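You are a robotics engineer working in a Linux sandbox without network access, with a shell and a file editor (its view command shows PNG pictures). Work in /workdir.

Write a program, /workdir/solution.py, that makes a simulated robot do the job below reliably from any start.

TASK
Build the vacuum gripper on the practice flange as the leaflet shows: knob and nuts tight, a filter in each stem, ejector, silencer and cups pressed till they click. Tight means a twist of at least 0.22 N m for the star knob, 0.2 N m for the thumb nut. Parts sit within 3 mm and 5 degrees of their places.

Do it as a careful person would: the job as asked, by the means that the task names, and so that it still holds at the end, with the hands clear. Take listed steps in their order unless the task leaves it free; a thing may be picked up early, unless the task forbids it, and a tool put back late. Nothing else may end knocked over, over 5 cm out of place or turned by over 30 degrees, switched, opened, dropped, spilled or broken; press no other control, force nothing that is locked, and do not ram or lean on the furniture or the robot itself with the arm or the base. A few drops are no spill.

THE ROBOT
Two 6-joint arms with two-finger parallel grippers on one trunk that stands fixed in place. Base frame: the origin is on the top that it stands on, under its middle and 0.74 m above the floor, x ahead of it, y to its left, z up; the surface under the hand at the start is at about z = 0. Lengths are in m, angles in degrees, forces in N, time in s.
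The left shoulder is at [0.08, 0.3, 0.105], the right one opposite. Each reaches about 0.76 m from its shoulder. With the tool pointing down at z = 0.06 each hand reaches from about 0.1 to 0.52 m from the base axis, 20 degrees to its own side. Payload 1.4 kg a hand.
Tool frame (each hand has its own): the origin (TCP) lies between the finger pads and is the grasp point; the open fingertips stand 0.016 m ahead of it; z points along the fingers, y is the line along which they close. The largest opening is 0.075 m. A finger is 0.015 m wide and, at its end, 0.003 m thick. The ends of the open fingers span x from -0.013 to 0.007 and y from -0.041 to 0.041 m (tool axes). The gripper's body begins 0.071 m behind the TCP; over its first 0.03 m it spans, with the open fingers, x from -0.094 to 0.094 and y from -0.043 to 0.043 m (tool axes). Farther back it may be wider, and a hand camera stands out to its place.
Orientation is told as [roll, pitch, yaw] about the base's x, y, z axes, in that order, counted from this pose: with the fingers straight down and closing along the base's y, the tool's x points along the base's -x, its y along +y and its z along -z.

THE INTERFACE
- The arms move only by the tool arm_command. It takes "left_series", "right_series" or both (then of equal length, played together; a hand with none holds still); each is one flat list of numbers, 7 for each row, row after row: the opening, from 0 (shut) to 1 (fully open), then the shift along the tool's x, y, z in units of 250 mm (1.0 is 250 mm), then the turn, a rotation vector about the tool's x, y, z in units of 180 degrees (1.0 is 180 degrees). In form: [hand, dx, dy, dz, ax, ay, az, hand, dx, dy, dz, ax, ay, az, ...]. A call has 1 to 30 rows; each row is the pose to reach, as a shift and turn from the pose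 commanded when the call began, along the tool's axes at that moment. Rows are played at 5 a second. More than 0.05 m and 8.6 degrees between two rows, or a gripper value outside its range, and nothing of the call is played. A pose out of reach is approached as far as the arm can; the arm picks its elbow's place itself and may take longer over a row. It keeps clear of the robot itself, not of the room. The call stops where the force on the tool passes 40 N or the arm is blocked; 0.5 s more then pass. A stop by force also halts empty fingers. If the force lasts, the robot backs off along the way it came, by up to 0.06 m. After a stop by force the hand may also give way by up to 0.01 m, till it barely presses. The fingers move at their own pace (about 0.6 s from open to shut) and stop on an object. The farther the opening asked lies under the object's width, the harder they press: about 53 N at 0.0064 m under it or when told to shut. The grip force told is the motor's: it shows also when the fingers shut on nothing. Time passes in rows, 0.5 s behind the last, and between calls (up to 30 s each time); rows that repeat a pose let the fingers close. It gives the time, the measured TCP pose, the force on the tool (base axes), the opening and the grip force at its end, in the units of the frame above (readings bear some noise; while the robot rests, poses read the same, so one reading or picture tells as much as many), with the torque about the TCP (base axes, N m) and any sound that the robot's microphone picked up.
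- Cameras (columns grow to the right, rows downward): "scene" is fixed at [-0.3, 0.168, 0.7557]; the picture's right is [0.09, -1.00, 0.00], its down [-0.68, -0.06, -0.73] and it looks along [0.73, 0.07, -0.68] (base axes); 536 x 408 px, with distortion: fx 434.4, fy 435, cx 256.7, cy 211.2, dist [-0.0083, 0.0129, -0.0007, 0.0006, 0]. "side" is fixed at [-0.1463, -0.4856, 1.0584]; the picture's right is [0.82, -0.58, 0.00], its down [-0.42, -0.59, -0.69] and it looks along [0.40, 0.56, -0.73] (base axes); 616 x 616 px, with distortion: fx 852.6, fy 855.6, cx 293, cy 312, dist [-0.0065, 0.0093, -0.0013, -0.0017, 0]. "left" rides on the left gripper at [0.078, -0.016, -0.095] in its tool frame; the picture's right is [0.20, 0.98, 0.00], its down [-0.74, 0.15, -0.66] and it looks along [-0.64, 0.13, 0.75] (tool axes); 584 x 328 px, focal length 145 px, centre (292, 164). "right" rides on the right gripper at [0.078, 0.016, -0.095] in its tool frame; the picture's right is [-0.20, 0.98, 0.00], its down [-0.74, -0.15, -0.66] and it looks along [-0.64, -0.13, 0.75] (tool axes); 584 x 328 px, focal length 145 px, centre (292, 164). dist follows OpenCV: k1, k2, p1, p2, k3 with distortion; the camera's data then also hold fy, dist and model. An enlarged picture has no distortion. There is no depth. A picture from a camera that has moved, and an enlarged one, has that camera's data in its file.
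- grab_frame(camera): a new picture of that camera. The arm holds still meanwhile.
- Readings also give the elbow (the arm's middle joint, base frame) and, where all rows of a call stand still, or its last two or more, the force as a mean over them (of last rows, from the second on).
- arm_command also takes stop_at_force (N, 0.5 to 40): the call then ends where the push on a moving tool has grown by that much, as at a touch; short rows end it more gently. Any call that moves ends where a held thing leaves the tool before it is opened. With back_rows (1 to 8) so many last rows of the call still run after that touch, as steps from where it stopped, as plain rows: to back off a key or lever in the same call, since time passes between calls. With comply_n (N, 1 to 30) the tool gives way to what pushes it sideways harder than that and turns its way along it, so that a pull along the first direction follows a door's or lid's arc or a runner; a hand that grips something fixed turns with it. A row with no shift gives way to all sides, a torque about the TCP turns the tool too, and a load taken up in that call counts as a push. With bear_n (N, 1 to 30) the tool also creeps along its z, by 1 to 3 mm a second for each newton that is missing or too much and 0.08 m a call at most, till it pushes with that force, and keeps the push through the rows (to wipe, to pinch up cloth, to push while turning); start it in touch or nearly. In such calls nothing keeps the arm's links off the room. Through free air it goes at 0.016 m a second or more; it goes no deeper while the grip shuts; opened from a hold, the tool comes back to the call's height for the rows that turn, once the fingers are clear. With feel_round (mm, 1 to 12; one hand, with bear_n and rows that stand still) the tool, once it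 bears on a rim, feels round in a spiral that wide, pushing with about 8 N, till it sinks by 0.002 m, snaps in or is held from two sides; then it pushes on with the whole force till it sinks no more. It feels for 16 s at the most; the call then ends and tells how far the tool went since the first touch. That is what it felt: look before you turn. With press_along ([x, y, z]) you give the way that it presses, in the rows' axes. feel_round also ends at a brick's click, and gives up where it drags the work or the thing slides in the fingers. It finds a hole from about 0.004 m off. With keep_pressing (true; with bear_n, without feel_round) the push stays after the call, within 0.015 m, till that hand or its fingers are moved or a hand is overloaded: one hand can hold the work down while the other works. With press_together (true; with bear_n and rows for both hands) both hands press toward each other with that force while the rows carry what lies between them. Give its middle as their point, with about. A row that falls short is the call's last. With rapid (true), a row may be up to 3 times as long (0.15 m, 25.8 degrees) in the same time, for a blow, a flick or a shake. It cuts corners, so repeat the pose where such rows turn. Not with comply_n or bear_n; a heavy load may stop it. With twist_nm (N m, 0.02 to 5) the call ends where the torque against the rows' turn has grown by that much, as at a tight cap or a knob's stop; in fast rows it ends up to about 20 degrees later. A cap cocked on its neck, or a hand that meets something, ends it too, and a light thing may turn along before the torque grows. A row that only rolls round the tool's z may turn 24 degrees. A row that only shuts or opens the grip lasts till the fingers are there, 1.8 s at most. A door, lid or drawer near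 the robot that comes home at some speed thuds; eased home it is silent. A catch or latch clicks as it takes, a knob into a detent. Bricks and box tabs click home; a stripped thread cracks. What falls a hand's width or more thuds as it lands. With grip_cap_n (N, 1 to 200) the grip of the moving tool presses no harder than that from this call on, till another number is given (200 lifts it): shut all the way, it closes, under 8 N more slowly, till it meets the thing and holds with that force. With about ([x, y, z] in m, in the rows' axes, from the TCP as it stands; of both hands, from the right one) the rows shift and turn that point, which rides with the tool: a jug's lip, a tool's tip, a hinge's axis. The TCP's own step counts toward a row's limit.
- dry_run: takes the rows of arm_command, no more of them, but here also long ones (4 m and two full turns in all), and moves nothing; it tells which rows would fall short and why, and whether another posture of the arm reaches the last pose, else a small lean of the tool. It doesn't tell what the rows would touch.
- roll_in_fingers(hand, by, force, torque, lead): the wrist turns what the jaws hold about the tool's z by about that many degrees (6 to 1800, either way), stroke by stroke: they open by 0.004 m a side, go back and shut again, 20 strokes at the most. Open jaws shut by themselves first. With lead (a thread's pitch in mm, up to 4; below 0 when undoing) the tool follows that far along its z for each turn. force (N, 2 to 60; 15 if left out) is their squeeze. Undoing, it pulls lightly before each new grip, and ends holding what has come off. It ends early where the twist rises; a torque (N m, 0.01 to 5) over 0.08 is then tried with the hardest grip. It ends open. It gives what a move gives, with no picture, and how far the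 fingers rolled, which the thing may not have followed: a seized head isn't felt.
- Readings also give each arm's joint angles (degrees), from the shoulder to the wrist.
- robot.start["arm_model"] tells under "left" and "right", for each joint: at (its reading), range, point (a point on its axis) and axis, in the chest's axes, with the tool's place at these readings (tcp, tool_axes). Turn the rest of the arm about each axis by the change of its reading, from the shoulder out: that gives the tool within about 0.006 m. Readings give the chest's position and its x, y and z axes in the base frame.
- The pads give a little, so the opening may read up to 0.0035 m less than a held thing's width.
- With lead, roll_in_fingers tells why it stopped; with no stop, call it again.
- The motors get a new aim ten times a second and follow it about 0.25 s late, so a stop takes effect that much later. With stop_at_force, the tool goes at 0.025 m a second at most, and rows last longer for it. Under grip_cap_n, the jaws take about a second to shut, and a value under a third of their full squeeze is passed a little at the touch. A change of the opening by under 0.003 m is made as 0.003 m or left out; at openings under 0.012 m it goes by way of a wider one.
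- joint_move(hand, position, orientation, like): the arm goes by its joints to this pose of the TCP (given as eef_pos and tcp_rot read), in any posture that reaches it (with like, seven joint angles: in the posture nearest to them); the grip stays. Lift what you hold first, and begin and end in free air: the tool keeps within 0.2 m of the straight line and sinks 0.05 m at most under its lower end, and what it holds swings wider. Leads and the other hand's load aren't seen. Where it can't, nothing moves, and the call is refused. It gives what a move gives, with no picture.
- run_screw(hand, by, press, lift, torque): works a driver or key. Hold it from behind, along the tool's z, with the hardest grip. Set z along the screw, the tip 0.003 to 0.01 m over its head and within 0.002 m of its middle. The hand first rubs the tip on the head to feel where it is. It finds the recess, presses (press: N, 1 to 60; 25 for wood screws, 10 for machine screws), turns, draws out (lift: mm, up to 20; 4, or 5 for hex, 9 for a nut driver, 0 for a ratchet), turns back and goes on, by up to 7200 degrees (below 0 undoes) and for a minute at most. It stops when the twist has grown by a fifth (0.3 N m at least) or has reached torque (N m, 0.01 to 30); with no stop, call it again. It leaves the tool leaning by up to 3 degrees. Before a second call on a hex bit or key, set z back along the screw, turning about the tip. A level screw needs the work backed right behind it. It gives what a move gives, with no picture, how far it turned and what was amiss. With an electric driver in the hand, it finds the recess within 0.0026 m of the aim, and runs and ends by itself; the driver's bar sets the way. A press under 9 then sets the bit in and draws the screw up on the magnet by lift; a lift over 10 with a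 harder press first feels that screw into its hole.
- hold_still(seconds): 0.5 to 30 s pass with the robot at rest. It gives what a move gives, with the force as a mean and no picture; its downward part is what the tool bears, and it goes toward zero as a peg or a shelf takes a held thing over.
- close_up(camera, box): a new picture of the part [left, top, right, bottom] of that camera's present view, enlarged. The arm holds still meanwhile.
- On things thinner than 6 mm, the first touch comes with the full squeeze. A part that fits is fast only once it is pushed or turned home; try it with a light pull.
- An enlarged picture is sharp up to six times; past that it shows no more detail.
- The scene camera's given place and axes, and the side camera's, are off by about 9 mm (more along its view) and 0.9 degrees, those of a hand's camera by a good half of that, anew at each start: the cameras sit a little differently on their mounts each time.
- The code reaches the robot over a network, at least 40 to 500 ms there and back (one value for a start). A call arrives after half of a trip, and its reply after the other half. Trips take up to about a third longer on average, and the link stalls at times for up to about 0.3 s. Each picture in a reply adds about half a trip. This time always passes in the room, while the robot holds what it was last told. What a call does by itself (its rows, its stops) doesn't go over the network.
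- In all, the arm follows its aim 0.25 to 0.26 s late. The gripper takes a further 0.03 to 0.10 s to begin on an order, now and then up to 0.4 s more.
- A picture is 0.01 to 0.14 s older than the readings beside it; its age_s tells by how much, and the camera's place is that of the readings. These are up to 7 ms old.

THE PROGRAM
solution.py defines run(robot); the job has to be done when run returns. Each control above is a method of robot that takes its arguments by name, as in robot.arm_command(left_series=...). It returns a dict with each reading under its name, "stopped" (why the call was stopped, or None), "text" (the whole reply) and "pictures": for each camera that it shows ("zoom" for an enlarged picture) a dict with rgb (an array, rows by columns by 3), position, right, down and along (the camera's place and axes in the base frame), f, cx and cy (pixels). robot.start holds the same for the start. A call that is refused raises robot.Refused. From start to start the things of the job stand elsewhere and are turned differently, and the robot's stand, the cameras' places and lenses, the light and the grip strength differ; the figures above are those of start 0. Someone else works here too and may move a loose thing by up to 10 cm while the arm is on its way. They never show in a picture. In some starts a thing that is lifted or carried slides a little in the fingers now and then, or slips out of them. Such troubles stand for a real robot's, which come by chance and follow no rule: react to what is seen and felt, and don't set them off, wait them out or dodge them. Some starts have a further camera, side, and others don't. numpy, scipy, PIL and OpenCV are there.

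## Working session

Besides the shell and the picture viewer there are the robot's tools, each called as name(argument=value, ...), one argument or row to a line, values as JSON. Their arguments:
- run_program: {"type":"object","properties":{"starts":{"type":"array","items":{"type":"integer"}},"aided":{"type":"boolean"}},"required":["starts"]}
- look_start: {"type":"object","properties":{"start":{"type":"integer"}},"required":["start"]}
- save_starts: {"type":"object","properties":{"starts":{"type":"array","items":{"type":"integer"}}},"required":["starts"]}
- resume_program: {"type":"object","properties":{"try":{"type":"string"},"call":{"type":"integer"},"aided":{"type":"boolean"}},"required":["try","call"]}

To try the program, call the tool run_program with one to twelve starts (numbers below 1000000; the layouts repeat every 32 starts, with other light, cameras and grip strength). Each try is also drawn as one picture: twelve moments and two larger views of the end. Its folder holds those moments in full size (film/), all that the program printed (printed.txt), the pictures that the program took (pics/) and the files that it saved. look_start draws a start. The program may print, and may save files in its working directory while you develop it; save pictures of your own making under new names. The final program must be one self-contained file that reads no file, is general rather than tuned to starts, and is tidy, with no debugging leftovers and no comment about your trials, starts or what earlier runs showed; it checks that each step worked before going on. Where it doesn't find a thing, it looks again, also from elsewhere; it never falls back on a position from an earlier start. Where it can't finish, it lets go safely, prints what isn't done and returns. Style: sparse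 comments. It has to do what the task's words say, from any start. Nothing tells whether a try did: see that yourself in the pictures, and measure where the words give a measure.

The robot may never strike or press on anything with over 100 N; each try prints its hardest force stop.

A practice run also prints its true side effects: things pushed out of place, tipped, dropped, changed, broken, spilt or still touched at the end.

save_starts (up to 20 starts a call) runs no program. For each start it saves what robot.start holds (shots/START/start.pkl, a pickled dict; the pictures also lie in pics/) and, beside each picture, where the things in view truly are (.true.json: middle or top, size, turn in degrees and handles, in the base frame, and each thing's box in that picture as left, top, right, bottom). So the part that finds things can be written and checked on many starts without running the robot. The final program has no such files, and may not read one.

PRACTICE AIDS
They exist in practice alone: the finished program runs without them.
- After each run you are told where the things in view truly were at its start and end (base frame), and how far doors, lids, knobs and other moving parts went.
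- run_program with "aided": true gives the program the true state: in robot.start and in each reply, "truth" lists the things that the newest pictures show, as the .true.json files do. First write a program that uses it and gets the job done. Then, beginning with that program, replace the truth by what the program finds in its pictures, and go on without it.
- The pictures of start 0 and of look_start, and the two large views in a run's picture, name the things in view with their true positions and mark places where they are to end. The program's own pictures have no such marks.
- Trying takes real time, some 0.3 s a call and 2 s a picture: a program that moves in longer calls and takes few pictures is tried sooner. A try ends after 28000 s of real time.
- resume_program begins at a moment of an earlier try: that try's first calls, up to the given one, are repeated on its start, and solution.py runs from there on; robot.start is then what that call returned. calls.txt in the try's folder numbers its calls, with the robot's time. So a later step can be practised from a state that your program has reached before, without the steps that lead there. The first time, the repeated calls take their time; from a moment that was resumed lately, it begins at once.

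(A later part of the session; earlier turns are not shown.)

```bash
cd /workdir && cat src/room.py src/arm.py
```

```text
# ---------------------------------------------------------------- room for the arm

def balls(a, b, radius, n):
    return np.linspace([*a, radius], [*b, radius], n)


def placed(T, local):
    return np.column_stack([apply(T, local[:, :3]), local[:, 3]])


def rims(spheres, eye, margin):
    """For each ball, points round its outline as seen from the eye."""
    sight = spheres[:, :3] - eye
    a = np.cross(sight, [0.1, 0.2, 1])
    b = np.cross(sight, a)
    turn = np.linspace(0, 2 * math.pi, 12, endpoint=False)[:, None, None]
    ring = np.cos(turn) * a / np.linalg.norm(a, axis=1)[:, None] + np.sin(turn) * b / np.linalg.norm(b, axis=1)[:, None]
    return np.moveaxis(spheres[:, :3] + ring * (spheres[:, 3:] + margin), 0, 1)


def finger_balls():
    z, x0, x1, y0, y1 = np.array(FINGER, float).T
    out = []
    for at in (11.5, 5, -2, -10, -18, -28, -38, -52):
        a, b, inner, outer = (np.interp(at, z, side) for side in (x0, x1, y0, y1))
        r = (outer - inner) / 2
        out.append(balls((a + r, inner + r, at), (b - r, inner + r, at), r, math.ceil((b - a) / (r + 5))))
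    return np.vstack(out) * MM


FINGER_BALLS = finger_balls()
PALM_BALLS = np.vstack([balls((x, -32, -76), (x, 32, -76), 18, 4) for x in (-6, -31, -57, -82)]
                       + [balls((-44, 0, -105), (-44, 0, -150), 34, 3), [(-85, 0, -102, 22)]]) * MM
MAST = np.vstack([balls((0, 0, 0.01), (0, 0, 0.06), 0.052, 3), balls((-0.01, 0, 0.11), (-0.16, 0, 0.54), 0.028, 16),
                  [(-0.15, 0, 0.6, 0.04), (-0.11, 0, 0.66, 0.11)]])
WRIST_MOTOR = np.array([-0.06, 0, 0.06])


def body_balls(hand):
    """The hand behind its fingers, and its camera, as balls (x, y, z, radius) in the tool frame."""
    camera = (78, -16 * SIDE[hand], -95)
    return np.vstack([PALM_BALLS, balls((-15, 0, -135), camera, 10, 7) * MM, np.array([*camera, 20]) * MM])


def link_balls(hand, q):
    """Balls for the column and upper arm, and for the forearm and wrist."""
    base, shoulder, elbow, wrist, cross, _ = chain(hand, q)[0]
    crook = elbow + rz(q[0]) @ ry(q[1] + q[2]) @ [-0.06, 0, 0]
    motor = wrist + rz(q[0]) @ ry(q[1:4].sum()) @ WRIST_MOTOR
    return (np.vstack([balls(base * [1, 1, 0.3], base, 0.048, 3), balls(shoulder, elbow, 0.038, 7)]),
            np.vstack([balls(elbow, crook, 0.052, 2), balls(crook, wrist, 0.036, 6), balls(wrist, cross, 0.044, 3), [[*motor, 0.05]]]))


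SAFE_LOW = np.maximum(LOW, np.radians([-180, -180, 32, -180, -180, -180]))
LIFTS = np.radians([6, 12, 20, 30])
TUCKED = np.radians([[5, 85, 80, 0], [-22, 75, 85, 0]])


class Room:
    """What an arm has to keep clear of, as boxes with rounded edges. A strain is 0 with room to spare and 1 at a touch."""

    def __init__(self, arm, bodies):
        self.arm = arm
        solids = [(b.T, s) for b in list(bodies) + arm.cell.furniture() for s in b.shape.solids]
        spheres = np.vstack([MAST] + [a.balls() for a in arm.cell.arms if a is not arm])
        self.centres = np.vstack([[apply(T, s.centre) for T, s in solids], spheres[:, :3]])
        self.axes = np.array([T[:3, :3] for T, _ in solids] + [np.eye(3)] * len(spheres))
        self.sizes = np.array([[*(s.half - s.corner), (s.z1 - s.z0) / 2, s.corner, 0] for _, s in solids]
                              + [[0, 0, 0, 0, r + 0.012] for r in spheres[:, 3]])
        self.body = body_balls(arm.hand)

    def gaps(self, spheres, among=slice(None)):
        """From each box (rows) to each ball (columns)."""
        sizes = self.sizes[among]
        d = np.abs((spheres[:, :3] - self.centres[among, None]) @ self.axes[among]) - sizes[:, None, :3]
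        x, y, z = d[..., 0], d[..., 1], d[..., 2]
        flat = np.hypot(np.maximum(x, 0), np.maximum(y, 0)) + np.minimum(np.maximum(x, y), 0) - sizes[:, 3:4]
        return np.hypot(np.maximum(flat, 0), np.maximum(z, 0)) + np.minimum(np.maximum(flat, z), 0) - sizes[:, 4:] - spheres[:, 3]

    def clearance(self, points):
        return self.gaps(np.column_stack([points, np.zeros(len(points))])).min(0)

    def crowding(self, q, T, width, margins, load=None):
        """The strain of the arm and what it carries, given the margins wanted for the fingers and for the rest."""
        finger = FINGER_BALLS + [0, width / 2, 0, 0]
        tips = np.vstack([finger, finger * [1, -1, 1, 1]] + ([] if load is None else [load]))
        hand = placed(T, np.vstack([tips, self.body]))
        margin = np.where(np.arange(len(hand)) < len(tips), *margins)
        upper, fore = link_balls(self.arm.hand, q)
        coarse = self.gaps(np.vstack([placed(T, np.array([[-0.02, 0, -0.05, 0.17]])), upper[5:], fore]))
        gaps = self.gaps(hand, coarse[:, 0] < 0).min(0, initial=1.0)
        level = hand[:, 2] - hand[:, 3]
        gaps = np.minimum(gaps, level if load is not None else np.where(margin < margins[1], 1.0, level))
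        own = np.linalg.norm(hand[:, None, :3] - upper[:, :3], axis=2) - hand[:, 3:] - upper[:, 3]
        return 1 - min(1.0, (gaps / margin).min(), coarse[:, 1:].min() / 0.035, (own.min() - 0.014) / 0.025)

    def strain(self, T, width, rises=(0.0,), limit=math.inf):
        """The strain of a working pose and of those above it, the joints' limits included."""
        worst = 0.0
        for rise in rises:
            U = raised(T, rise)
            q = self.arm.tool.joints_for(U)
            slack = -1.0 if q is None else min(3 * (q - SAFE_LOW)[2], (q - LOW).min() * 3, (HIGH - q).min() * 4) / 0.6
            if slack < 0:
                return math.inf
            worst = max(worst, 1 - slack, self.crowding(q, U, width, (0.008, 0.018)))
            if worst > limit:
                break
        return worst

    def route(self, goal):
        """Joint vectors that lead to the goal with room to spare: straight, or by way of raised ones."""
        arm = self.arm
        load = np.zeros((0, 4))
        if arm.held:
            points = apply(arm.held.local, arm.held.shape.points[::1 + len(arm.held.shape.points) // 80])
            load = np.column_stack([points, np.zeros(len(points))])
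        width = arm.width if arm.held else max(arm.width, arm.grip * OPENING)
        outs, ins = ([q] + [q - [0, a, 0, 0, 0, 0] for a in LIFTS] + [np.r_[q[0], tuck, q[5]] for tuck in TUCKED] for q in (arm.aim, goal))
        stations, known = outs + ins, {}
        tips = [forward(arm.hand, q) for q in stations]

        def length(a, b):
            d = gap(tips[a], tips[b])
            return max(np.linalg.norm(d[:3]) / 0.04, np.linalg.norm(d[3:]) / 0.135)

        def strains(a, b):
            if (a, b) not in known:
                n = math.ceil(1.6 * length(a, b)) + 1
                path = np.linspace(stations[a], stations[b], n + 1)[1:n + (b != len(outs))]
                known[a, b] = [self.crowding(q, arm.tool.model(q), width, (0.03, 0.035), load) for q in path]
            return known[a, b]

        def legs(i, j):
            stops = list(dict.fromkeys([0, i, len(outs) + j, len(outs)]))
            return list(zip(stops, stops[1:]))

        best = (math.inf, None, None)
        ways = [legs(i, j) for i in range(len(outs)) for j in range(len(ins))]
        for rows, way in sorted((sum(length(*leg) + 1 for leg in way), way) for way in ways):
            if rows > best[0]:
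                break
            met = np.array([0.0] + [s for leg in way for s in strains(*leg)])
            best = min(best, (rows + 40 * (met ** 4).sum() + 300 * (met > 0.9).sum(), met.max(), way))
        note('route', best[2], 'cost %.0f worst %.2f' % best[:2])
        if best[1] > max(1, self.crowding(arm.aim, arm.tool.model(arm.aim), width, (0.03, 0.035), load)):
            raise Trouble('there is no free way')
        return [stations[b] for _, b in best[2] for _ in range(2)]


# ---------------------------------------------------------------- the arms and the cameras

OPENING = 0.075
SHAKE = np.radians([0.8, 0.8, -1.0, 1.0, 0.5, 0.5])
FRICTION = np.radians([0.2, 0.35, 0.35, 0.35, 0.2, 0.2])
STIFFNESS = np.array([80, 80, 80, 10, 10, 10.0])
FADE = [1.1, -1.0, 0.9, -0.8, 0.7, -0.6, 0.5, -0.35, 0.2, 0, 0]
LEAFLET = pose([0, 0, 0.139], rx(math.radians(60)))
WALL = pose([0, 0.51, 0])


def shares(hand, a, b, pace):
    """Shares of the way between two joint vectors that keep each row within the robot's limits."""
    n = 8 if np.abs(a - b).max() > 0.1 else 1
    probes = [forward(hand, a + (b - a) * k / n) for k in range(n + 1)]
    steps = np.array([gap(A, B) for A, B in zip(probes, probes[1:])])
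    rows = max(np.linalg.norm(steps[:, :3], axis=1).max() / 0.04, np.linalg.norm(steps[:, 3:], axis=1).max() / 0.135)
    n = max(1, math.ceil(n * rows / pace))
    return np.arange(1, n + 1) / n


class Arm:
    def __init__(self, cell, hand):
        self.cell, self.hand, self.grip, self.held = cell, hand, 1.0, None
        belief, start = cell.belief, cell.robot.start
        self.tool = Tool(hand, *self.reading(start))
        belief.add(self.tool, self.tool.first_spread())
        self.camera = belief.add(Camera(hand, start['pictures'][hand], self.tool), spread(3.5, 3.5, 0.5, 0.5))
        self.fingers = [belief.add(Thing(kind, np.eye(4), self.tool), spread(0.1)) for kind in ('finger+', 'finger-')]
        self.take(start)
        self.bias = np.zeros(6)
        self.resume()

    def reading(self, reply):
        h = self.hand
        read, told = pose(reply[h + '_eef_pos'], rpy_to_R(reply[h + '_tcp_rot'])), joints_of(h, reply[h + '_joint angles'])
        q = inverse(h, read)
        return read, q if q is not None and np.abs(q - told).max() < 0.01 else told

    def take(self, reply):
        h = self.hand
        self.cell.belief.moved(self.tool, *self.reading(reply))
        self.width = reply[h + '_gripper_width']
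        self.force, self.torque = np.array(reply[h + '_wrist_force']), np.array(reply[h + '_wrist_torque'])
        for finger, sign in zip(self.fingers, (1, -1)):
            finger.local[1, 3] = sign * self.width / 2

    def resume(self):
        """The robot has taken its measured pose for the commanded one."""
        self.command, self.aim = self.tool.read, self.tool.q - self.bias

    @property
    def T(self):
        return self.tool.T

    def bearing(self, p):
        return math.atan2(p[1] - foot(self.hand)[1], p[0] - foot(self.hand)[0])

    def away(self, p):
        return math.hypot(*(p - foot(self.hand))[:2])

    def balls(self):
        return np.vstack([*link_balls(self.hand, self.tool.q), placed(self.T, body_balls(self.hand))])

    def twist(self, p):
        """Torque on the tool about the upright through a point."""
        return float((self.torque + np.cross(self.tool.p - p, self.force))[2])

    def joints(self, T):
        q = self.tool.joints_for(T)
        if q is None or (q < LOW).any() or (q > HIGH).any():
            raise Trouble('a pose lies out of reach')
        return q

    def play(self, path, width=None, **options):
        """Commands a row for each joint vector, more where they lie far apart. True if a twist ended it."""
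        if width is not None:
            self.grip = min(1.0, width / OPENING)
        rows, pace = [], 2 if options.get('rapid') else 1
        for q in path:
            rows += [self.aim + (q - self.aim) * s for s in shares(self.hand, self.aim + self.bias, q + self.bias, pace)]
            self.aim = q
        for k in range(0, len(rows), 30):
            back, series = inv(self.command), []
            for q in rows[k:k + 30]:
                self.command = forward(self.hand, q + self.bias)
                D = back @ self.command
                series += [self.grip, *(D[:3, 3] / 0.25), *(rotvec(D[:3, :3]) / math.pi)]
            reply = self.cell.call('arm_command', **{self.hand + '_series': [round(float(v), 6) for v in series]}, **options)
            stopped = reply['stopped'] or reply.get(self.hand + ' hand out of reach, approached as far as the arm can')
            if stopped:
                self.resume()
                if 'twist_nm' in options and 'torque' in stopped:
                    return True
                raise Trouble(f'the arm stopped ({stopped})')
        if self.held and self.width < 0.6 * PARTS[self.held.kind].width:
            raise Trouble(f'the {self.held.kind} left the fingers')
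        return False

    def straight(self, T, step):
        start = self.tool.model(self.aim)
        d = gap(start, T)
        n = max(1, math.ceil(max(np.linalg.norm(d[:3]) / step, np.linalg.norm(d[3:]) / 0.1)))
        return [self.joints(between(start, T, k / n)) for k in range(1, n + 1)]

    def line(self, T, step=0.012):
        """A straight move, each joint led by as much as its friction holds it back."""
        path = self.straight(T, step)
        lead = FRICTION * np.tanh((path[-1] - self.tool.q) / FRICTION)
        self.play([q + lead for q in path + path[-1:]])

    def off(self, T):
        return np.linalg.norm(gap(self.T, T)[:3] * [1, 1, 0.4])

    def settle(self, T, within, tries=2):
        """Goes to a near pose with a fading shake, which leaves the joints in the middle of their friction."""
        for _ in range(tries):
            if self.off(T) < within:
                return
            *path, q = self.straight(T, 0.012)
            self.play(path + [q + a * SHAKE for a in FADE])
            miss = 0.7 * np.clip(q - self.tool.q, -0.03, 0.03)
            self.bias, self.aim = self.bias + miss, self.aim - miss

    def set_width(self, width, **options):
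        self.play([self.aim], width, **options)

    def rise(self, height):
        """Goes up, drawing back as far as its reach demands."""
        back = rz(self.bearing(self.tool.p))[:, 0]
        for drawn in np.arange(0, 0.1, 0.005):
            T = nudged(raised(self.T, height), np.r_[-drawn * back, 0, 0, 0])
            q = self.tool.joints_for(T)
            if q is not None and (q < HIGH).all() and (q > LOW).all():
                return self.line(T)
        self.play([self.aim - [0, height / 0.35, 0, 0, 0, 0]])

    def press(self, at, forces):
        """Pushes down at a point with growing force, through the joints' springs, till a click; gives the force felt."""
        rest = self.tool.q - self.bias
        points, axes, _ = chain(self.hand, rest)
        give = -turns(axes, at - points)[2] / STIFFNESS
        before = felt = 0
        for force in forces:
            self.play([rest + f * give for f in (*np.arange(before + 4, force, 4), force, force)])
            before, felt = force, max(felt, self.force[2])
            note('press', force, self.force, self.width, self.cell.heard)
            if self.cell.clicked():
                break
        self.play([rest + f * give for f in (0.6 * before, 0.3 * before, 0)])
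        return felt


class Cell:
    """The robot, and what it believes about itself and the things around it."""

    def __init__(self, robot):
        self.robot, self.belief, self.things, self.heard = robot, Belief(), [], []
        self.leaflets = [pose([x, 0.26, 0]) for x in (-0.06, 0.09)]
        pictures = robot.start['pictures']
        self.arms = [Arm(self, hand) for hand in SIDE]
        self.fixed = [self.belief.add(Camera(name, pictures[name]), spread(6, 6, 0.6, 0.6)) for name in ('side', 'scene') if name in pictures]

    def call(self, name, **arguments):
        reply = getattr(self.robot, name)(**arguments)
        if 'left_eef_pos' in reply:
            for arm in self.arms:
                arm.take(reply)
        if reply.get('heard'):
            self.heard.append(str(reply['heard']))
        return reply

    def clicked(self):
        return any('snap' in sound or 'click' in sound for sound in self.heard)

    def add(self, kind, local, parent, doubt):
        self.things.append(self.belief.add(Thing(kind, local, parent), doubt))
        return self.things[-1]

    def forget(self, thing):
        for rider in [t for t in self.things if t.parent is thing]:
            self.forget(rider)
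        self.things.remove(thing)
        self.belief.remove(thing)

    def all(self, kind):
        return [t for t in self.things if t.kind == kind]

    def furniture(self):
        """The arms' plinths, the wall behind the flange, and the leaflet wherever it may stand."""
        bodies = [Body('plinth', pose(foot(hand) * [1, 1, 0])) for hand in SIDE]
        for flange in self.all('flange'):
            bodies += [Body('wall', flange.T @ WALL)] + [Body('leaflet', flange.T @ T @ LEAFLET) for T in self.leaflets]
        return bodies

    def hands(self, but=()):
        return [b for arm in self.arms for b in [f.body() for f in arm.fingers if f not in but] + [Body('palm', arm.T)]]

    def view(self, camera, picture):
        view = View(picture, camera.lens.white)
        if camera.parent:
            self.belief.moved(camera.parent, view.T @ inv(camera.mount), camera.parent.q)
        view.camera, view.T = camera, camera.T
        spheres = [MAST] + [link_balls(a.hand, a.tool.q)[0] if a.camera is camera else a.balls() for a in self.arms]
        view.blocked = view.outlines(rims(np.vstack(spheres), camera.p, 0.008))
        return view

    def snap(self, camera, at=None, radius=0.05):
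        if at is None:
            return self.view(camera, self.call('grab_frame', camera=camera.name)['pictures'][camera.name])
        box = camera.box(at + radius * np.vstack([np.eye(3), -np.eye(3)]), 6)
        return self.view(camera, self.call('close_up', camera=camera.name, box=box)['pictures']['zoom'])

    def in_view(self, view, scale=0.0):
        """The things in the picture that show with at least so many pixels to the millimetre."""
        def shows(thing):
            C = apply(inv(view.T) @ thing.T, thing.shape.points)
            return ((C[:, 2] > 0.03) & view.free(view.pixels(C)) & (view.f[0] * MM > scale * np.linalg.norm(C, axis=1))).any()
        return [t for t in self.things if shows(t)]

    def fit(self, view, things, wide=True):
        others = [t.body() for t in self.in_view(view) if t not in things]
        return self.belief.fit(view, things, others + self.hands(things), wide)

    def match(self, view, suspect=None, play=None, things=None):
        """Takes in what the view shows, and gives the support of each thing that should show; none has any in an unsound fit.
        A suspect thing may have shifted by the given play."""
        things = things or self.in_view(view, 0.3)
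        if not things:
            return {}
        fit = self.fit(view, things)
        k = things.index(suspect) if suspect in things else None
        if k is not None and fit.count[k] >= 12 and fit.support[k] < 0.8:
            before = self.belief.P.copy()
            self.belief.loosen(suspect, play)
            other = self.fit(view, things)
            note('   loosened', suspect.kind, '%.2f -> %.2f' % (fit.support[k], other.support[k]))
            if other.sound() and other.support[k] > max(0.55, fit.support[k] + 0.15):
                fit = other
            else:
                self.belief.P = before
        draw(fit, things)
        if fit.sound():
            self.belief.accept(fit)
            view.T = view.camera.T
        return {t: s * fit.sound() for t, s, n in zip(things, fit.support, fit.count) if n >= 12}

    def look(self, camera, at=None, radius=0.05, **options):
        return self.match(self.snap(camera, at, radius), **options)
```

```bash
cd /workdir && cat src/find.py src/plan.py
```

```text
# ---------------------------------------------------------------- finding things

# For each kind that stands on the table: how many there are, its colour, and the height (mm) at which its outline is sought.
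STOCK = {'flange': (1, 'dark', 7), 'frame': (1, 'blue', 14), 'tray': (1, 'wood', 13), 'keeper': (2, 'dark', 14),
         'cup': (4, 'green', 20), 'knob': (1, 'dark', 11), 'nut': (2, 'yellow', 11)}
POCKETS = ([('stem', (48 * k - 96, 25, TRAY_TOP)) for k in range(4)] + [('filter', (48 * k - 96, -25, 4)) for k in range(4)]
           + [('silencer', (96, -25, TRAY_TOP)), ('ejector', (96, 25, TRAY_TOP))])
RED_AT = {'frame': (PORT_AT, 0, FRAME_THICK), 'tray': (96, 25, 30)}
OBLONG = ('flange', 'frame', 'tray', 'keeper')

# Coloured patches on the leaflet, in mm from its middle.
PRINT = {'green': [(83, -80), (166, -80), (83, -131), (166, -131), (-40, -69), (-61, -86), (7, -88), (-11, -106), (-113, -64)],
         'blue': [(-77, 84), (-54, 76), (-31, 68), (110, -105), (136, -105)], 'dark': [(-183, 69), (-122, 62), (-150, 52), (55, 80)]}


def colour_map(view, colour):
    """From 1 where the picture has that colour to -1 where it hasn't."""
    image = cv2.GaussianBlur(view.image, (0, 0), 0.7)
    level = image.mean(2)
    r, g, b = np.moveaxis(image / (level[..., None] + 0.05), 2, 0)
    excess = {'blue': lambda: b - r - 0.5, 'green': lambda: g - (r + b) / 2 - 0.3, 'red': lambda: r - g - 0.8, 'wood': lambda: r - b - 0.25,
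              'yellow': lambda: np.minimum((r + g) / 2 - b - 0.55, 0.8 - r + g),
              'dark': lambda: np.minimum(0.5 - level, 0.4 - np.abs(r - b) - np.abs(g - (r + b) / 2))}[colour]()
    return np.clip(excess / 0.1, -1, 1)


def sample(view, image, P):
    C = apply(inv(view.T), P)
    uv = np.where(C[..., 2:] > 0.03, view.pixels(C), -9).clip(-9, 9999).astype(np.float32)
    return cv2.remap(image, uv, None, cv2.INTER_LINEAR)


def template(kind, yaw, pitch):
    """Weights that add up to 1/2 over a kind's coloured outline and to -1/2 over a ring round it."""
    shape = SHAPES[kind]
    n = int((shape.radius + 0.022) / pitch)
    P = np.dstack([*np.meshgrid(*[np.arange(-n, n + 1) * pitch] * 2), np.zeros((2 * n + 1,) * 2)]) @ rz(yaw)
    own, other = np.zeros((2, 2 * n + 1, 2 * n + 1), bool)
    for solid in shape.solids:
        mask = own if solid.cue == STOCK[kind][1] else other
        mask |= solid.inside(P + solid.centre[2] * UP)
    away = cv2.distanceTransform(np.uint8(~own), cv2.DIST_L2, 3) * pitch
    ring, own = (away > 0.008) & (away < 0.022), own & ~other
    return np.float32(own / own.sum() - ring / ring.sum()) / 2


def on_bench(flange, P):
    """Whether points lie where parts can stand, and not behind the leaflet with its pictures of them."""
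    x, y, _ = np.moveaxis(apply(inv(flange.T), P), -1, 0)
    return (np.abs(x) < 0.65) & (y > -0.45) & (y < np.where(np.abs(x) < 0.24, 0.19, 0.3))


def candidates(cell, view, kind, most=4):
    """Poses at which the view seems to show a new thing of that kind, the likeliest first."""
    _, colour, height = STOCK[kind]
    known = [t.body() for t in cell.things] + cell.hands()
    covered = cv2.dilate(np.uint8(view.outlines([p for b in known for p in b.pieces()]) | view.blocked), np.ones((3, 3)))
    pitch = max(0.003, SHAPES[kind].radius / 22)
    x, y = np.meshgrid(np.arange(-0.05, 1.05, pitch), np.arange(-0.85, 0.85, pitch))
    P = np.dstack([x, y, np.full_like(x, height * MM)])
    signs = sample(view, np.where(covered, np.float32(0), colour_map(view, colour)), P)
    signs *= view.T[2, 3] > 0.35 * np.linalg.norm(P - view.T[:3, 3], axis=2)
    yaws = np.radians(np.arange(0, 180, 7.5)) if kind in OBLONG else [0.0]
    scores = np.array([cv2.filter2D(signs, -1, template(kind, yaw, pitch), borderType=cv2.BORDER_CONSTANT) for yaw in yaws])
    score = scores.max(0)
    for flange in cell.all('flange'):
        score *= on_bench(flange, P)
    found, taken = [], [t.p for t in cell.all(kind)]
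    while len(found) < most:
        for p in taken:
            score[np.hypot(x - p[0], y - p[1]) < max(0.035, 0.7 * SHAPES[kind].radius)] = 0
        k = np.unravel_index(score.argmax(), score.shape)
        if score[k] < (0.4 if kind == 'tray' else 0.5):
            break
        found.append(pose([x[k], y[k], 0], rz(yaws[scores[:, k[0], k[1]].argmax()])))
        note('   candidate', kind, show(found[-1]), '%.2f' % score[k])
        taken = [P[k]]
    return found


def right_way(cell, view, kind, T):
    """Of a pose and its half turn: the flange faces the robot, and frame and tray have a red end."""
    def merit(T):
        if kind == 'flange':
            return T[:2, 1] @ T[:2, 3]
        patch = np.mgrid[-12:13:3, -12:13:3, 0:1][..., 0].T * MM + np.array(RED_AT[kind]) * MM
        return sample(view, red, apply(T, patch)).mean() + 0.05 * T[:3, 0] @ cell.all('flange')[0].T[:3, 0]
    red = colour_map(view, 'red')
    return max(T, T @ pose(R=rz(math.pi)), key=merit) if kind == 'flange' or kind in RED_AT else T


def confirm(cell, camera, kind, T):
    """Takes a thing in, if a close-up shows its edges."""
    view = cell.snap(camera, T[:3, 3], SHAPES[kind].radius + 0.025)
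    T = right_way(cell, view, kind, T)
    if kind == 'keeper':
        thing = cell.add(kind, raised(T, REST_TOP * MM / 2), None, spread(4, 6, 2, 5))
    else:
        thing = cell.add(kind, T, None, spread(4, 0.2, 0.1, 5 * (kind in OBLONG)))
    cell.belief.sighted(thing, camera, kind in OBLONG)
    fit = cell.fit(view, [thing])
    draw(fit, [thing])
    if fit.support[0] < 0.6 or fit.count[0] < (150 if kind == 'flange' else 80 if kind in OBLONG else 50):
        cell.forget(thing)
        return None
    cell.belief.accept(fit)
    return thing


def find_leaflet(view, flange):
    """How well the leaflet's print fits the view, and the pose in the flange's frame at which it does."""
    shifts = np.mgrid[-0.12:0.14:0.004, 0.2:0.34:0.004, 0:1].reshape(3, -1, 1).transpose(1, 2, 0)
    maps = {colour: cv2.GaussianBlur((colour_map(view, colour) + 1) / 2 * ~view.blocked, (0, 0), 1) for colour in PRINT}
    best = 0.0, None
    for yaw in np.radians(np.arange(-8, 9)):
        turned = pose(R=rz(yaw)) @ LEAFLET
        score = np.hstack([sample(view, maps[colour], apply(flange.T, shifts + apply(turned, np.pad(points, ((0, 0), (0, 1))) * MM)))
                           for colour, points in PRINT.items()]).mean(1)
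        if score.max() > best[0]:
            best = score.max(), pose(shifts[score.argmax(), 0], rz(yaw))
    return best


# ---------------------------------------------------------------- planning

# Per kind, in mm: the fingertips' height over the part's origin, its width in the grip, the opening to come at it with,
# and the heights over its seat at which it meets what takes it and at which it comes to rest.
Part = collections.namedtuple('Part', 'floor width opening entry rest')
PARTS = {kind: Part(*np.array(sizes) * MM) for kind, sizes in {
    'frame': (5, 48, 68, 30, 0), 'knob': (6, 34, 48, 14, 7), 'stem': (19, 21, 36, 10, 0), 'keeper': (1.5, 33, 50, 36, 0),
    'nut': (7, 25, 37, 12, 5), 'silencer': (15, 17, 33, 10, 0), 'ejector': (15, 21, 36, 10, 0), 'filter': (18, 10.5, 26, 12, 0),
    'cup': (13, 38, 58, 20, 0)}.items()}
THREADS = {'knob': (1.25 * MM, 0.55), 'nut': (1.0 * MM, 0.45)}  # pitch, and the twist to read (N m), friction included
SNAPS = ('silencer', 'ejector', 'cup')
HEADINGS = {'frame': (0.0, math.pi), 'keeper': (math.pi / 2, -math.pi / 2)}
TILTS = np.radians([16, 10, 22, 28, 3, 33, 37, 41, 45, -6, -14])
HOVER, APPROACH = 0.045, 0.028
HOOK = np.array([0.002, 0, 0.012])

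# The tool's pose in the part's frame, the part's turn in its seat, and how far the hand can turn it on from there.
Grip = collections.namedtuple('Grip', 'cost hold turn stroke')
NO_GRIP = Grip(math.inf, None, 0, 0)
Drag = collections.namedtuple('Drag', 'tips end angles')


class Seat(Node):
    """A place for a part, on a thing or on the table."""

    def __init__(self, kind, local, parent=None, entry=0.0, final=False):
        super().__init__(local, parent)
        self.kind, self.entry, self.final = kind, entry, final
        self.part, self.grip, self.done = None, None, False


def stance(kind, heading, tilt):
    R = tool_axes(heading, tilt)
    p = -0.012 * R[:, 2]
    p[2] = PARTS[kind].floor + 0.013 * math.cos(tilt) + 0.007 * abs(math.sin(tilt))
    return pose(p, R)


def best_heading(room, kind, T, tilt, rises, limit, headings):
    """The cost and heading of the handiest stance at a part's pose."""
    bearing, best = room.arm.bearing(T[:3, 3]) - yaw_of(T), (math.inf, 0.0)
    for cost, heading in sorted((0.12 * abs(wrap(h - bearing)), h) for h in headings or bearing + np.radians(np.arange(-105, 106, 15))):
        if cost >= best[0]:
            break
        strain = room.strain(T @ stance(kind, heading, tilt), PARTS[kind].opening, rises, min(limit, best[0] - cost))
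        if strain < limit:
            best = min(best, (cost + strain, heading))
    return best


def best_stroke(room, kind, T, tilt, rises, limit):
    """The cost, first heading and length of the longest clockwise stroke at a seat."""
    bearing, step = room.arm.bearing(T[:3, 3]) - yaw_of(T), math.radians(10)
    first, best = None, (math.inf, 0.0, 0.0)
    for heading in bearing + step * np.arange(10, -11, -1):
        if room.strain(T @ stance(kind, heading, tilt), PARTS[kind].opening, rises if first is None else rises[:1], limit) >= limit:
            first = None
        elif first is None:
            first = heading
        elif first - heading > 4.5 * step:
            best = min(best, (1.5 / (first - heading), first, first - heading))
    return best


def taking_cost(arm, kind, T, bodies, limit, tilts=TILTS):
    room = Room(arm, bodies + [Body(kind, T)])
    return min(best_heading(room, kind, T, tilt, (0, HOVER), limit, HEADINGS.get(kind))[0] + abs(tilt) for tilt in tilts)


def plan(arm, source, seat, before, after, limit):
    """The best grip to take a part from a pose, among the bodies before, to a seat, among the bodies after."""
    kind, best = seat.kind, NO_GRIP
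    part, goal = Body(kind, source), Body(kind, seat.T)
    lift = np.vstack([apply(raised(source, rise), part.shape.points) for rise in (0.02, 0.035, 0.05, 0.07)])
    if Room(arm, before).clearance(lift).min() < 0.003:
        return best
    here, there = Room(arm, before + [part]), Room(arm, after + [goal])
    rises = (0, seat.entry, seat.entry + APPROACH)
    for tilt in TILTS:
        for headings in [[h] for h in HEADINGS[kind]] if kind == 'frame' else [HEADINGS.get(kind)]:
            cost = 0.5 * abs(tilt - TILTS[0])
            if cost < best.cost:
                taking, heading = best_heading(here, kind, source, tilt, (0, HOVER / 2, HOVER), limit, headings)
                cost += taking
            if cost >= best.cost:
                continue
            if seat.final and kind in THREADS:
                giving, last, stroke = best_stroke(there, kind, seat.T, tilt, rises, limit)
            else:
                giving, last, stroke = *best_heading(there, kind, seat.T, tilt, rises, limit, headings), 0
            if cost + giving < best.cost:
                best = Grip(cost + giving, stance(kind, heading, tilt), last - heading, stroke)
    return best


def free_spots(arm, part, bodies):
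    """Poses on the bench with room around them for a part, the handiest first."""
    flange, room, shape = arm.cell.all('flange')[0], Room(arm, bodies), part.shape
    rim = shape.points[::1 + len(shape.points) // 40] * [1, 1, 0]
    turns, spots = np.radians([0, 25, -25] if part.kind in OBLONG else [0]), []
    for x, y, turn in itertools.product(np.arange(-0.39, 0.4, 0.03), np.arange(-0.3, 0.13, 0.03), turns):
        p = apply(flange.T, [x, y, 0]) * [1, 1, 0] - shape.bottom * UP
        if 0.22 < arm.away(p) < 0.44:
            T = pose(p, rz(min((arm.bearing(p) + turn - h for h in HEADINGS.get(part.kind, [0])), key=lambda a: abs(wrap(a - yaw_of(part.T))))))
            room_left = room.clearance(np.vstack([apply(T, rim + z * UP) for z in (0.01, 0.045)])).min()
            if room_left > 0.02 and apply(inv(flange.T) @ T, rim)[:, 1].min() > -0.33:
                spots.append((0.5 * np.linalg.norm(p - part.p) + 0.1 * abs(turn) - 5 * min(room_left, 0.06), len(spots), T))
    return [T for *_, T in sorted(spots)]


def hook_pose(arm, tip, slew, tilt, roll):
    R = tool_axes(arm.bearing(tip) + slew, tilt) @ rz(roll)
    return pose(tip - R @ HOOK, R)


def hook_point(arm, keeper):
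    """Where shut fingertips catch a keeper: low in its nearer hole."""
    hole = min((apply(keeper.T, [0, s * STEM_AT[1] * MM, 0]) for s in (-1, 1)), key=arm.away)
    return hole + 0.004 * rz(arm.bearing(hole))[:, 0] - 0.001 * UP


def drag_path(arm, keeper, veer, bend):
    """Places of the fingertips, which sink to the table, veer aside for some steps and then head for the arm's foot,
    and poses of the keeper, which trails them."""
    tips, poses = [hook_point(arm, keeper)], [pose(keeper.p * [1, 1, 0])]
    for step in range(16):
        tip = (tips[-1] - 0.02 * rz(arm.bearing(tips[-1]) + veer * (step < bend))[:, 0]) * [1, 1, 0]
        x, y, _ = trail = unit(poses[-1][:3, 3] - tip)
        poses.append(pose(tip + 0.06 * trail, rz(math.atan2(x, -y))))
        tips.append(tip + max(0.0005, tips[-1][2] - 0.007) * UP)
    return tips, poses


def eased(arm, start, tip, slew, tilt, roll):
    """The hand straightens up as it comes nearer."""
    return hook_pose(arm, tip, slew, max(0.4, tilt - 2.8 * (arm.away(start) - arm.away(tip))), roll)


def hook_angles(room, start):
    """Slews, tilts and rolls at which the hand can hook a point, the handiest first."""
    found = []
    for slew, roll in itertools.product(np.radians([0, -12, 12, -24, 24]), np.radians([-60, 60, -40, 40, -78, 78])):
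        strains = [(room.strain(hook_pose(room.arm, start, slew, tilt, roll), 0, (0, 0.024), 1), tilt) for tilt in np.radians(np.arange(28, 67, 1.5))]
        cost, tilt = min((2 * strain + tilt if strain < 1 else math.inf, tilt) for strain, tilt in strains)
        if cost < math.inf:
            found.append((cost + 0.5 * abs(slew) + 0.3 * abs(abs(roll) - 1.05), slew, tilt, roll))
    return [angles for _, *angles in sorted(found)]


def plan_drag(arm, keeper, bodies):
    """The path and the hand's angles by which a far keeper can be drawn to where the hand can take it."""
    start, room = hook_point(arm, keeper), Room(arm, bodies)
    outward, ways = unit((start - keeper.p) * [1, 1, 0]), []
    for veer, bend in [(0, 0)] + list(itertools.product(np.radians([-12, 12, -24, 24, -36, 36, -48, 48, -60]), (4, 9))):
        tips, poses = drag_path(arm, keeper, veer, bend)
        if (tips[1] - start) @ outward < 0.002:
            continue
        swept = np.array([apply(T, [[0, y, 0.005] for y in (-0.055, 0, 0.06)]) for T in poses])
        margins = np.minimum.accumulate(room.clearance(swept[4:].reshape(-1, 3)).reshape(-1, 3).min(1))
        for n in range(6, len(tips), 2):
            if margins[n - 4] > 0.027:
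                taking = taking_cost(arm, 'keeper', poses[n], bodies, 0.6, np.radians([16, 28, 33, 37, 41]))
                ways.append((taking + 0.3 * abs(veer) + 0.03 * n - 10 * min(margins[n - 4], 0.05), len(ways), tips[:n + 1], poses[n]))
    choices = hook_angles(room, start)
    for limit, (cost, _, tips, end), angles in itertools.product((0.6, 0.9), sorted(ways), choices):
        if cost < math.inf and all(room.strain(eased(arm, start, tip, *angles), 0) < limit for tip in tips[:1:-2]):
            return Drag(tips, end, angles)
    return None
```

```bash
cd /workdir && cat src/skills.py
```

```text
# ---------------------------------------------------------------- handling one part

STATIONS = [(0, -0.03), (0.2, 0.03), (-0.25, -0.05), (0.16, -0.15), (-0.27, 0.12), (0.36, -0.08), (0, -0.2), (0.4, 0.08),
            (-0.42, 0), (0.36, -0.25), (-0.25, -0.2), (0, 0.12)]
PECKS = np.array([(0, 0), (0, 0), (1.3, 0), (-1.3, 0), (0, 1.3), (0, -1.3), (2.4, 0), (-2.4, 0)]) * MM
PRESSES = (19, 21.5, 24, 26.5, 29, 31)
SEEN, UNSEEN = 0.45, 0.3


def in_hand(along, swing):
    """Spread of a held part: it may sit off along the pads (mm) and swing between them (degrees)."""
    return np.diag([along * MM, 0.3 * MM, along * MM, *np.radians([0.5, swing, 0.5])])


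class Worker:
    """One arm that finds, takes and fits parts."""

    def __init__(self, cell, arm):
        self.cell, self.arm = cell, arm
        self.fitted, self.pockets, self.home, self.leaflet_fit = cell.all('flange'), list(POCKETS), None, 0.33

    def bodies(self, but=None):
        return [t.body() for t in self.cell.things if t is not but and t is not self.arm.held]

    def loose(self, kind=None):
        return [t for t in self.cell.things if kind in (None, t.kind) and t not in self.fitted and t is not self.arm.held]

    def go(self, T, width=None):
        if width is not None:
            self.arm.grip = width / OPENING
        self.arm.play(Room(self.arm, self.bodies()).route(self.arm.joints(T)))

    def look(self, part, margin=0.025, camera=None, play=None):
        """The part's support in a close-up, or None if too little of it shows."""
        if play is None:
            play = in_hand(3, 5) if part is self.arm.held else spread(5, 0.3, 0.2, 4 * (part.kind in OBLONG))
        at, radius = apply(part.T, part.shape.top * UP / 2), part.shape.radius if camera else min(part.shape.radius, 0.05)
        suspect = part.parent if part.parent in self.loose('tray') else part
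        if suspect is not part:
            play = spread(4, 0, 0, 2)
        return self.cell.look(camera or self.arm.camera, at, radius + margin, suspect=suspect, play=play).get(part)

    def overlook(self, p, height=0.14):
        """Takes the hand's camera to where it sees a point."""
        arm, room = self.arm, Room(self.arm, self.bodies())
        ahead = rz(arm.bearing(p))[:, 0]
        for back, tilt in itertools.product((0.02, 0.06, -0.04, 0.1, 0.15, 0.2, 0.25, 0.3), np.radians([5, 20, 35, -10])):
            T = pose(p * [1, 1, 0] - back * ahead + height * UP, tool_axes(arm.bearing(p), tilt))
            if room.strain(T, OPENING, limit=0.2) < 0.2:
                return self.go(T, OPENING)
        raise Trouble('a place cannot be overlooked')

    def lacking(self):
        return [kind for kind, (count, *_) in STOCK.items() if len(self.cell.all(kind)) < count]

    def restock(self):
        for tray in self.cell.all('tray'):
            for kind, at in self.pockets:
                if all(np.linalg.norm(t.local[:3, 3] - np.array(at) * MM) > 0.01 for t in self.cell.things if t.parent is tray):
                    self.cell.add(kind, pose(np.array(at) * MM), tray, spread(0.4, 0.2, 0.2))

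    def scan(self, camera):
        """Looks over a camera's whole view, drops what has gone and takes in what is new."""
        cell = self.cell
        view = cell.snap(camera)
        seen = cell.match(view)
        if self.leaflet_fit < 0.6:
            fit, T = find_leaflet(view, self.fitted[0])
            note('leaflet', camera.name, '%.2f' % fit, T is not None and show(T))
            if fit > self.leaflet_fit:
                self.leaflet_fit, cell.leaflets = fit, [T]
        for thing in self.loose():
            if thing.parent is None and seen.get(thing, 1) < UNSEEN and view.free(view.project(thing.p)):
                support = self.look(thing, camera=camera)
                if support is not None and support < UNSEEN:
                    note('gone', thing.kind, show(thing.T))
                    cell.forget(thing)
        for kind in self.lacking():
            view.T = camera.T
            for T in candidates(cell, view, kind, STOCK[kind][0] + 2):
                if kind in self.lacking() and confirm(cell, camera, kind, T):
                    note('found', kind, camera.name, show(cell.things[-1].T))
                    self.restock()

    def search(self, near=None):
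        """Looks for what is lacking, from one place after another."""
        flange = self.cell.all('flange')[0]
        for p in [near] * (near is not None) + [apply(flange.T, [x, y, 0]) for x, y in STATIONS]:
            if not self.lacking():
                return
            try:
                self.overlook(p)
            except Trouble as trouble:
                note('no view', trouble)
                continue
            for camera in [self.arm.camera] + self.cell.fixed:
                if self.lacking() or len(self.cell.leaflets) > 1:
                    self.scan(camera)

    def lose(self, part):
        place, tray = part.p, part.parent if part.parent in self.loose('tray') else None
        self.cell.forget(part)
        if tray and (self.look(tray, camera=self.arm.camera) or 0) < SEEN:
            self.cell.forget(tray)
        self.search(place)
        raise Trouble(f'the {part.kind} was not where it had been')

    def take(self, part, hold):
        """Comes down on a part and shuts the fingers on it."""
        arm, sizes, before = self.arm, PARTS[part.kind], part.p
        self.go(raised(part.T @ hold, HOVER), sizes.opening)
        support = self.look(part, 0.055)
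        if (support or 0) < UNSEEN and (self.look(part) or 0) < UNSEEN and part not in self.fitted:
            self.lose(part)
        if np.linalg.norm(part.p - before) > 0.012:
            raise Trouble(f'the {part.kind} has shifted')
        arm.line(raised(part.T @ hold, 0.027))
        arm.settle(raised(part.T @ hold, 0.025), 0.003, 1)
        self.look(part)
        arm.line(part.T @ hold)
        arm.settle(part.T @ hold, 0.0015)
        note('take', part.kind, gap(arm.T, part.T @ hold)[:3] * 1e3, arm.force)
        arm.set_width(0, grip_cap_n=15 if part.kind == 'cup' else 200)
        if not 0.75 * sizes.width < arm.width < sizes.width + 0.006:
            raise Trouble(f'the fingers missed the {part.kind}')
        self.home = Seat(part.kind, part.local, part.parent, sizes.entry if part.parent else 0.0)
        self.home.grip = Grip(0, hold, 0, 0)
        local = inv(arm.T) @ part.T
        square = rot(np.cross(local[:3, :3] @ hold[:3, 1], [0, 1, 0]))
        self.cell.belief.attach(part, arm.tool, pose(local[:3, 3] * [1, 0, 1], square @ local[:3, :3]), in_hand(1.2, 1.5))
        arm.held = part
        note('took', part.kind, arm.width, show(part.local))

    def lift(self, part):
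        arm = self.arm
        arm.line(raised(arm.T, 0.015), 0.005)
        arm.rise(HOVER - 0.015)
        if self.home.parent in self.loose('tray'):
            self.pockets = [p for p in self.pockets if np.linalg.norm(np.array(p[1]) * MM - self.home.local[:3, 3]) > 0.01]
            self.cell.belief.loosen(self.home.parent, spread(0.3, 0, 0, 0.1))
        self.look(part)
        note('lifted', show(part.local), arm.force)

    def insert(self, part, seat):
        """Lowers the held part into its seat, lined up by eye; where it meets a rim, it tries again a little aside."""
        arm, entry = self.arm, seat.entry
        rest = PARTS[part.kind].rest if seat.final else 0.0

        def over(height, aside=(0, 0)):
            T = seat.T @ pose(R=rz(seat.grip.turn)) @ inv(part.local)
            return pose(rz(math.atan2(T[1, 1], T[0, 1]) - math.pi / 2) @ [*aside, height]) @ T

        def depth():
            note('  at', show(inv(seat.T) @ part.T), arm.force)
            return part.p[2] - seat.p[2]

        self.go(over(entry + APPROACH))
        self.look(part, 0.06)
        for attempt, aside in enumerate(PECKS):
            if entry:
                arm.line(over(entry + 0.008))
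                arm.settle(over(entry + 0.006), 0.001, 1)
                self.look(part)
                for camera in self.cell.fixed if attempt == 1 or part.kind in OBLONG else ():
                    self.look(part, camera=camera)
                arm.settle(over(entry + 0.005, aside), 0.0007)
                depth()
                arm.line(over(entry - 0.010, aside), 0.0025)
                if depth() > entry - 0.004:
                    continue
            arm.line(over(rest - 0.005, aside), 0.003)
            if depth() < rest + 0.0025 or not entry:
                return arm.line(raised(arm.T, -0.002))
        arm.line(over(entry + 0.02))
        raise Trouble(f'the {part.kind} does not go in')

    def leave(self, seat):
        """From here on the held part counts as standing in the seat."""
        part, self.arm.held = self.arm.held, None
        oblong = part.kind in OBLONG
        if seat.parent:
            local = seat.local @ pose(R=rz(seat.grip.turn))
            height = np.clip(part.p[2] - seat.p[2], 0, PARTS[part.kind].rest if seat.final else 0)
            self.cell.belief.attach(part, seat.parent, raised(local, height), spread(0.4, 2, 1, 1.2 * oblong))
        else:
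            self.cell.belief.attach(part, None, pose([*part.p[:2], seat.p[2]], rz(yaw_of(part.T))), spread(3, 0.3, 0.2, 2 * oblong))

    def let_go(self, kind):
        self.arm.set_width(PARTS[kind].opening)
        self.arm.rise(0.035)

    def screw(self, seat):
        """Runs the gripped part down its thread, stroke by stroke, and tightens it."""
        arm, part, grip = self.arm, seat.part, seat.grip
        (pitch, tight), opening = THREADS[part.kind], PARTS[part.kind].opening
        hold = inv(part.local)
        self.leave(seat)

        def at(angle, push=0.0):
            return arm.joints(raised(seat.T @ pose(R=rz(grip.turn - angle)) @ hold, part.local[2, 3] - seat.local[2, 3] - push))

        def arc(a, b, push=0.0):
            return [at(angle, push) for angle in (*np.linspace(a, b, 2 + int(abs(b - a) / 0.13))[1:], b)]

        def turned():
            y = (seat.T @ pose(R=rz(grip.turn)) @ hold)[:3, 1]
            return (math.atan2(y[1], y[0]) - math.atan2(arm.T[1, 1], arm.T[0, 1]) + 1) % (2 * math.pi) - 1

        snug = False
        for stroke in range(round(9 * 2 * math.pi / grip.stroke) + 4):
            angle, twists = 0.0, []
            if not snug:
                snug = arm.play(arc(0, grip.stroke, 0.001), twist_nm=0.25) or arm.twist(seat.p) > 0.25
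                angle = turned()
            while snug and angle < grip.stroke - (0.07 if twists else min(1.0, grip.stroke / 2)):
                angle += 0.07
                arm.play([at(angle)] * 2)
                twists.append(arm.twist(seat.p))
                if np.mean(([0] + twists)[-2:]) > tight or len(twists) >= 10 and np.mean(twists[-6:]) > 0.73 * tight:
                    note('tight', np.array(twists))
                    return arm.play([at(turned())])
                snug = len(twists) < 6 or np.mean(twists[-4:]) > 0.12
            note('stroke', stroke, '%.0f' % math.degrees(angle), snug, '%.2f' % arm.twist(seat.p), np.array(twists), arm.force, arm.width, show(part.local))
            part.local[2, 3] = max(seat.local[2, 3], part.local[2, 3] - pitch * angle / (2 * math.pi))
            self.cell.belief.loosen(part, spread(0, 0.3))
            if twists:
                arm.play([at(turned())])
            arm.set_width(opening)
            hold = grip.hold
            arm.play(arc(angle, 0)[1::2] + [at(0)] * 2, rapid=True)
            if stroke % 5 < 2:
                self.look(part, play=spread(0.3, 3, 1))
                arm.play([at(0)] * 2)
            arm.set_width(0)
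            if arm.width < 0.75 * PARTS[part.kind].width:
                raise Trouble(f'the fingers missed the {part.kind}')
        raise Trouble(f'the {part.kind} does not get tight')

    def press(self, seat):
        """Presses the gripped part home; if it slides in the fingers instead, their tips press on its top."""
        arm, part, cell = self.arm, seat.part, self.cell
        self.leave(seat)
        cell.heard.clear()
        arm.set_width(0, grip_cap_n=200)
        arm.press(seat.p, PRESSES)
        if not cell.clicked():
            self.let_go(part.kind)
            self.look(part, play=spread(0.5, 3, 2))
            hold = seat.grip.hold
            tips = pose(part.p + (part.shape.top - PARTS[part.kind].floor) * UP, rz(yaw_of(part.T))) @ hold
            arm.set_width(0.026 if part.kind == 'cup' else 0.004)
            arm.settle(raised(tips, 0.006), 0.001)
            arm.line(raised(tips, -0.006 if part.kind == 'cup' else -0.002), 0.002)
            arm.press(seat.p, PRESSES)
            arm.rise(0.012)
        if not cell.clicked():
            raise Trouble(f'the {part.kind} does not click')

    def drag(self, keeper, way):
        """Hooks a keeper that lies too far to be gripped and draws it nearer."""
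        arm = self.arm

        def hook(height):
            return hook_pose(arm, hook_point(arm, keeper) + height * UP, *way.angles)

        self.go(nudged(hook(0.05), np.r_[-0.03 * rz(arm.bearing(keeper.p))[:, 0], 0, 0, 0]), 0.03)
        if (self.look(keeper, 0.07) or 0) < UNSEEN and (self.look(keeper, 0.03) or 0) < UNSEEN:
            self.lose(keeper)
        way = plan_drag(arm, keeper, self.bodies(keeper))
        if not way:
            raise Trouble('the keeper cannot be hooked')
        arm.set_width(0)
        arm.line(hook(0.024))
        arm.settle(hook(0.022), 0.001, 1)
        self.look(keeper, 0.04)
        arm.settle(hook(0.018), 0.001)
        arm.line(hook(0), 0.004)
        dip, shift = 0.0, (hook_point(arm, keeper) - way.tips[0]) * [1, 1, 0]
        for tip in way.tips[1:]:
            arm.line(nudged(eased(arm, way.tips[0], tip, *way.angles), np.r_[shift - dip * UP, 0, 0, 0]), 0.007)
            dip = np.clip(dip + 0.6 * (apply(arm.T, HOOK)[2] - tip[2]), 0, 0.006)
            note('  drawn', tip * 1e3, apply(arm.T, HOOK) * 1e3, arm.force)
        arm.line(nudged(arm.T, np.r_[-0.012 * arm.T[:3, 2] + 0.004 * UP, 0, 0, 0]), 0.004)
        arm.rise(0.04)
        self.cell.forget(keeper)
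        self.search(way.end[:3, 3])
```

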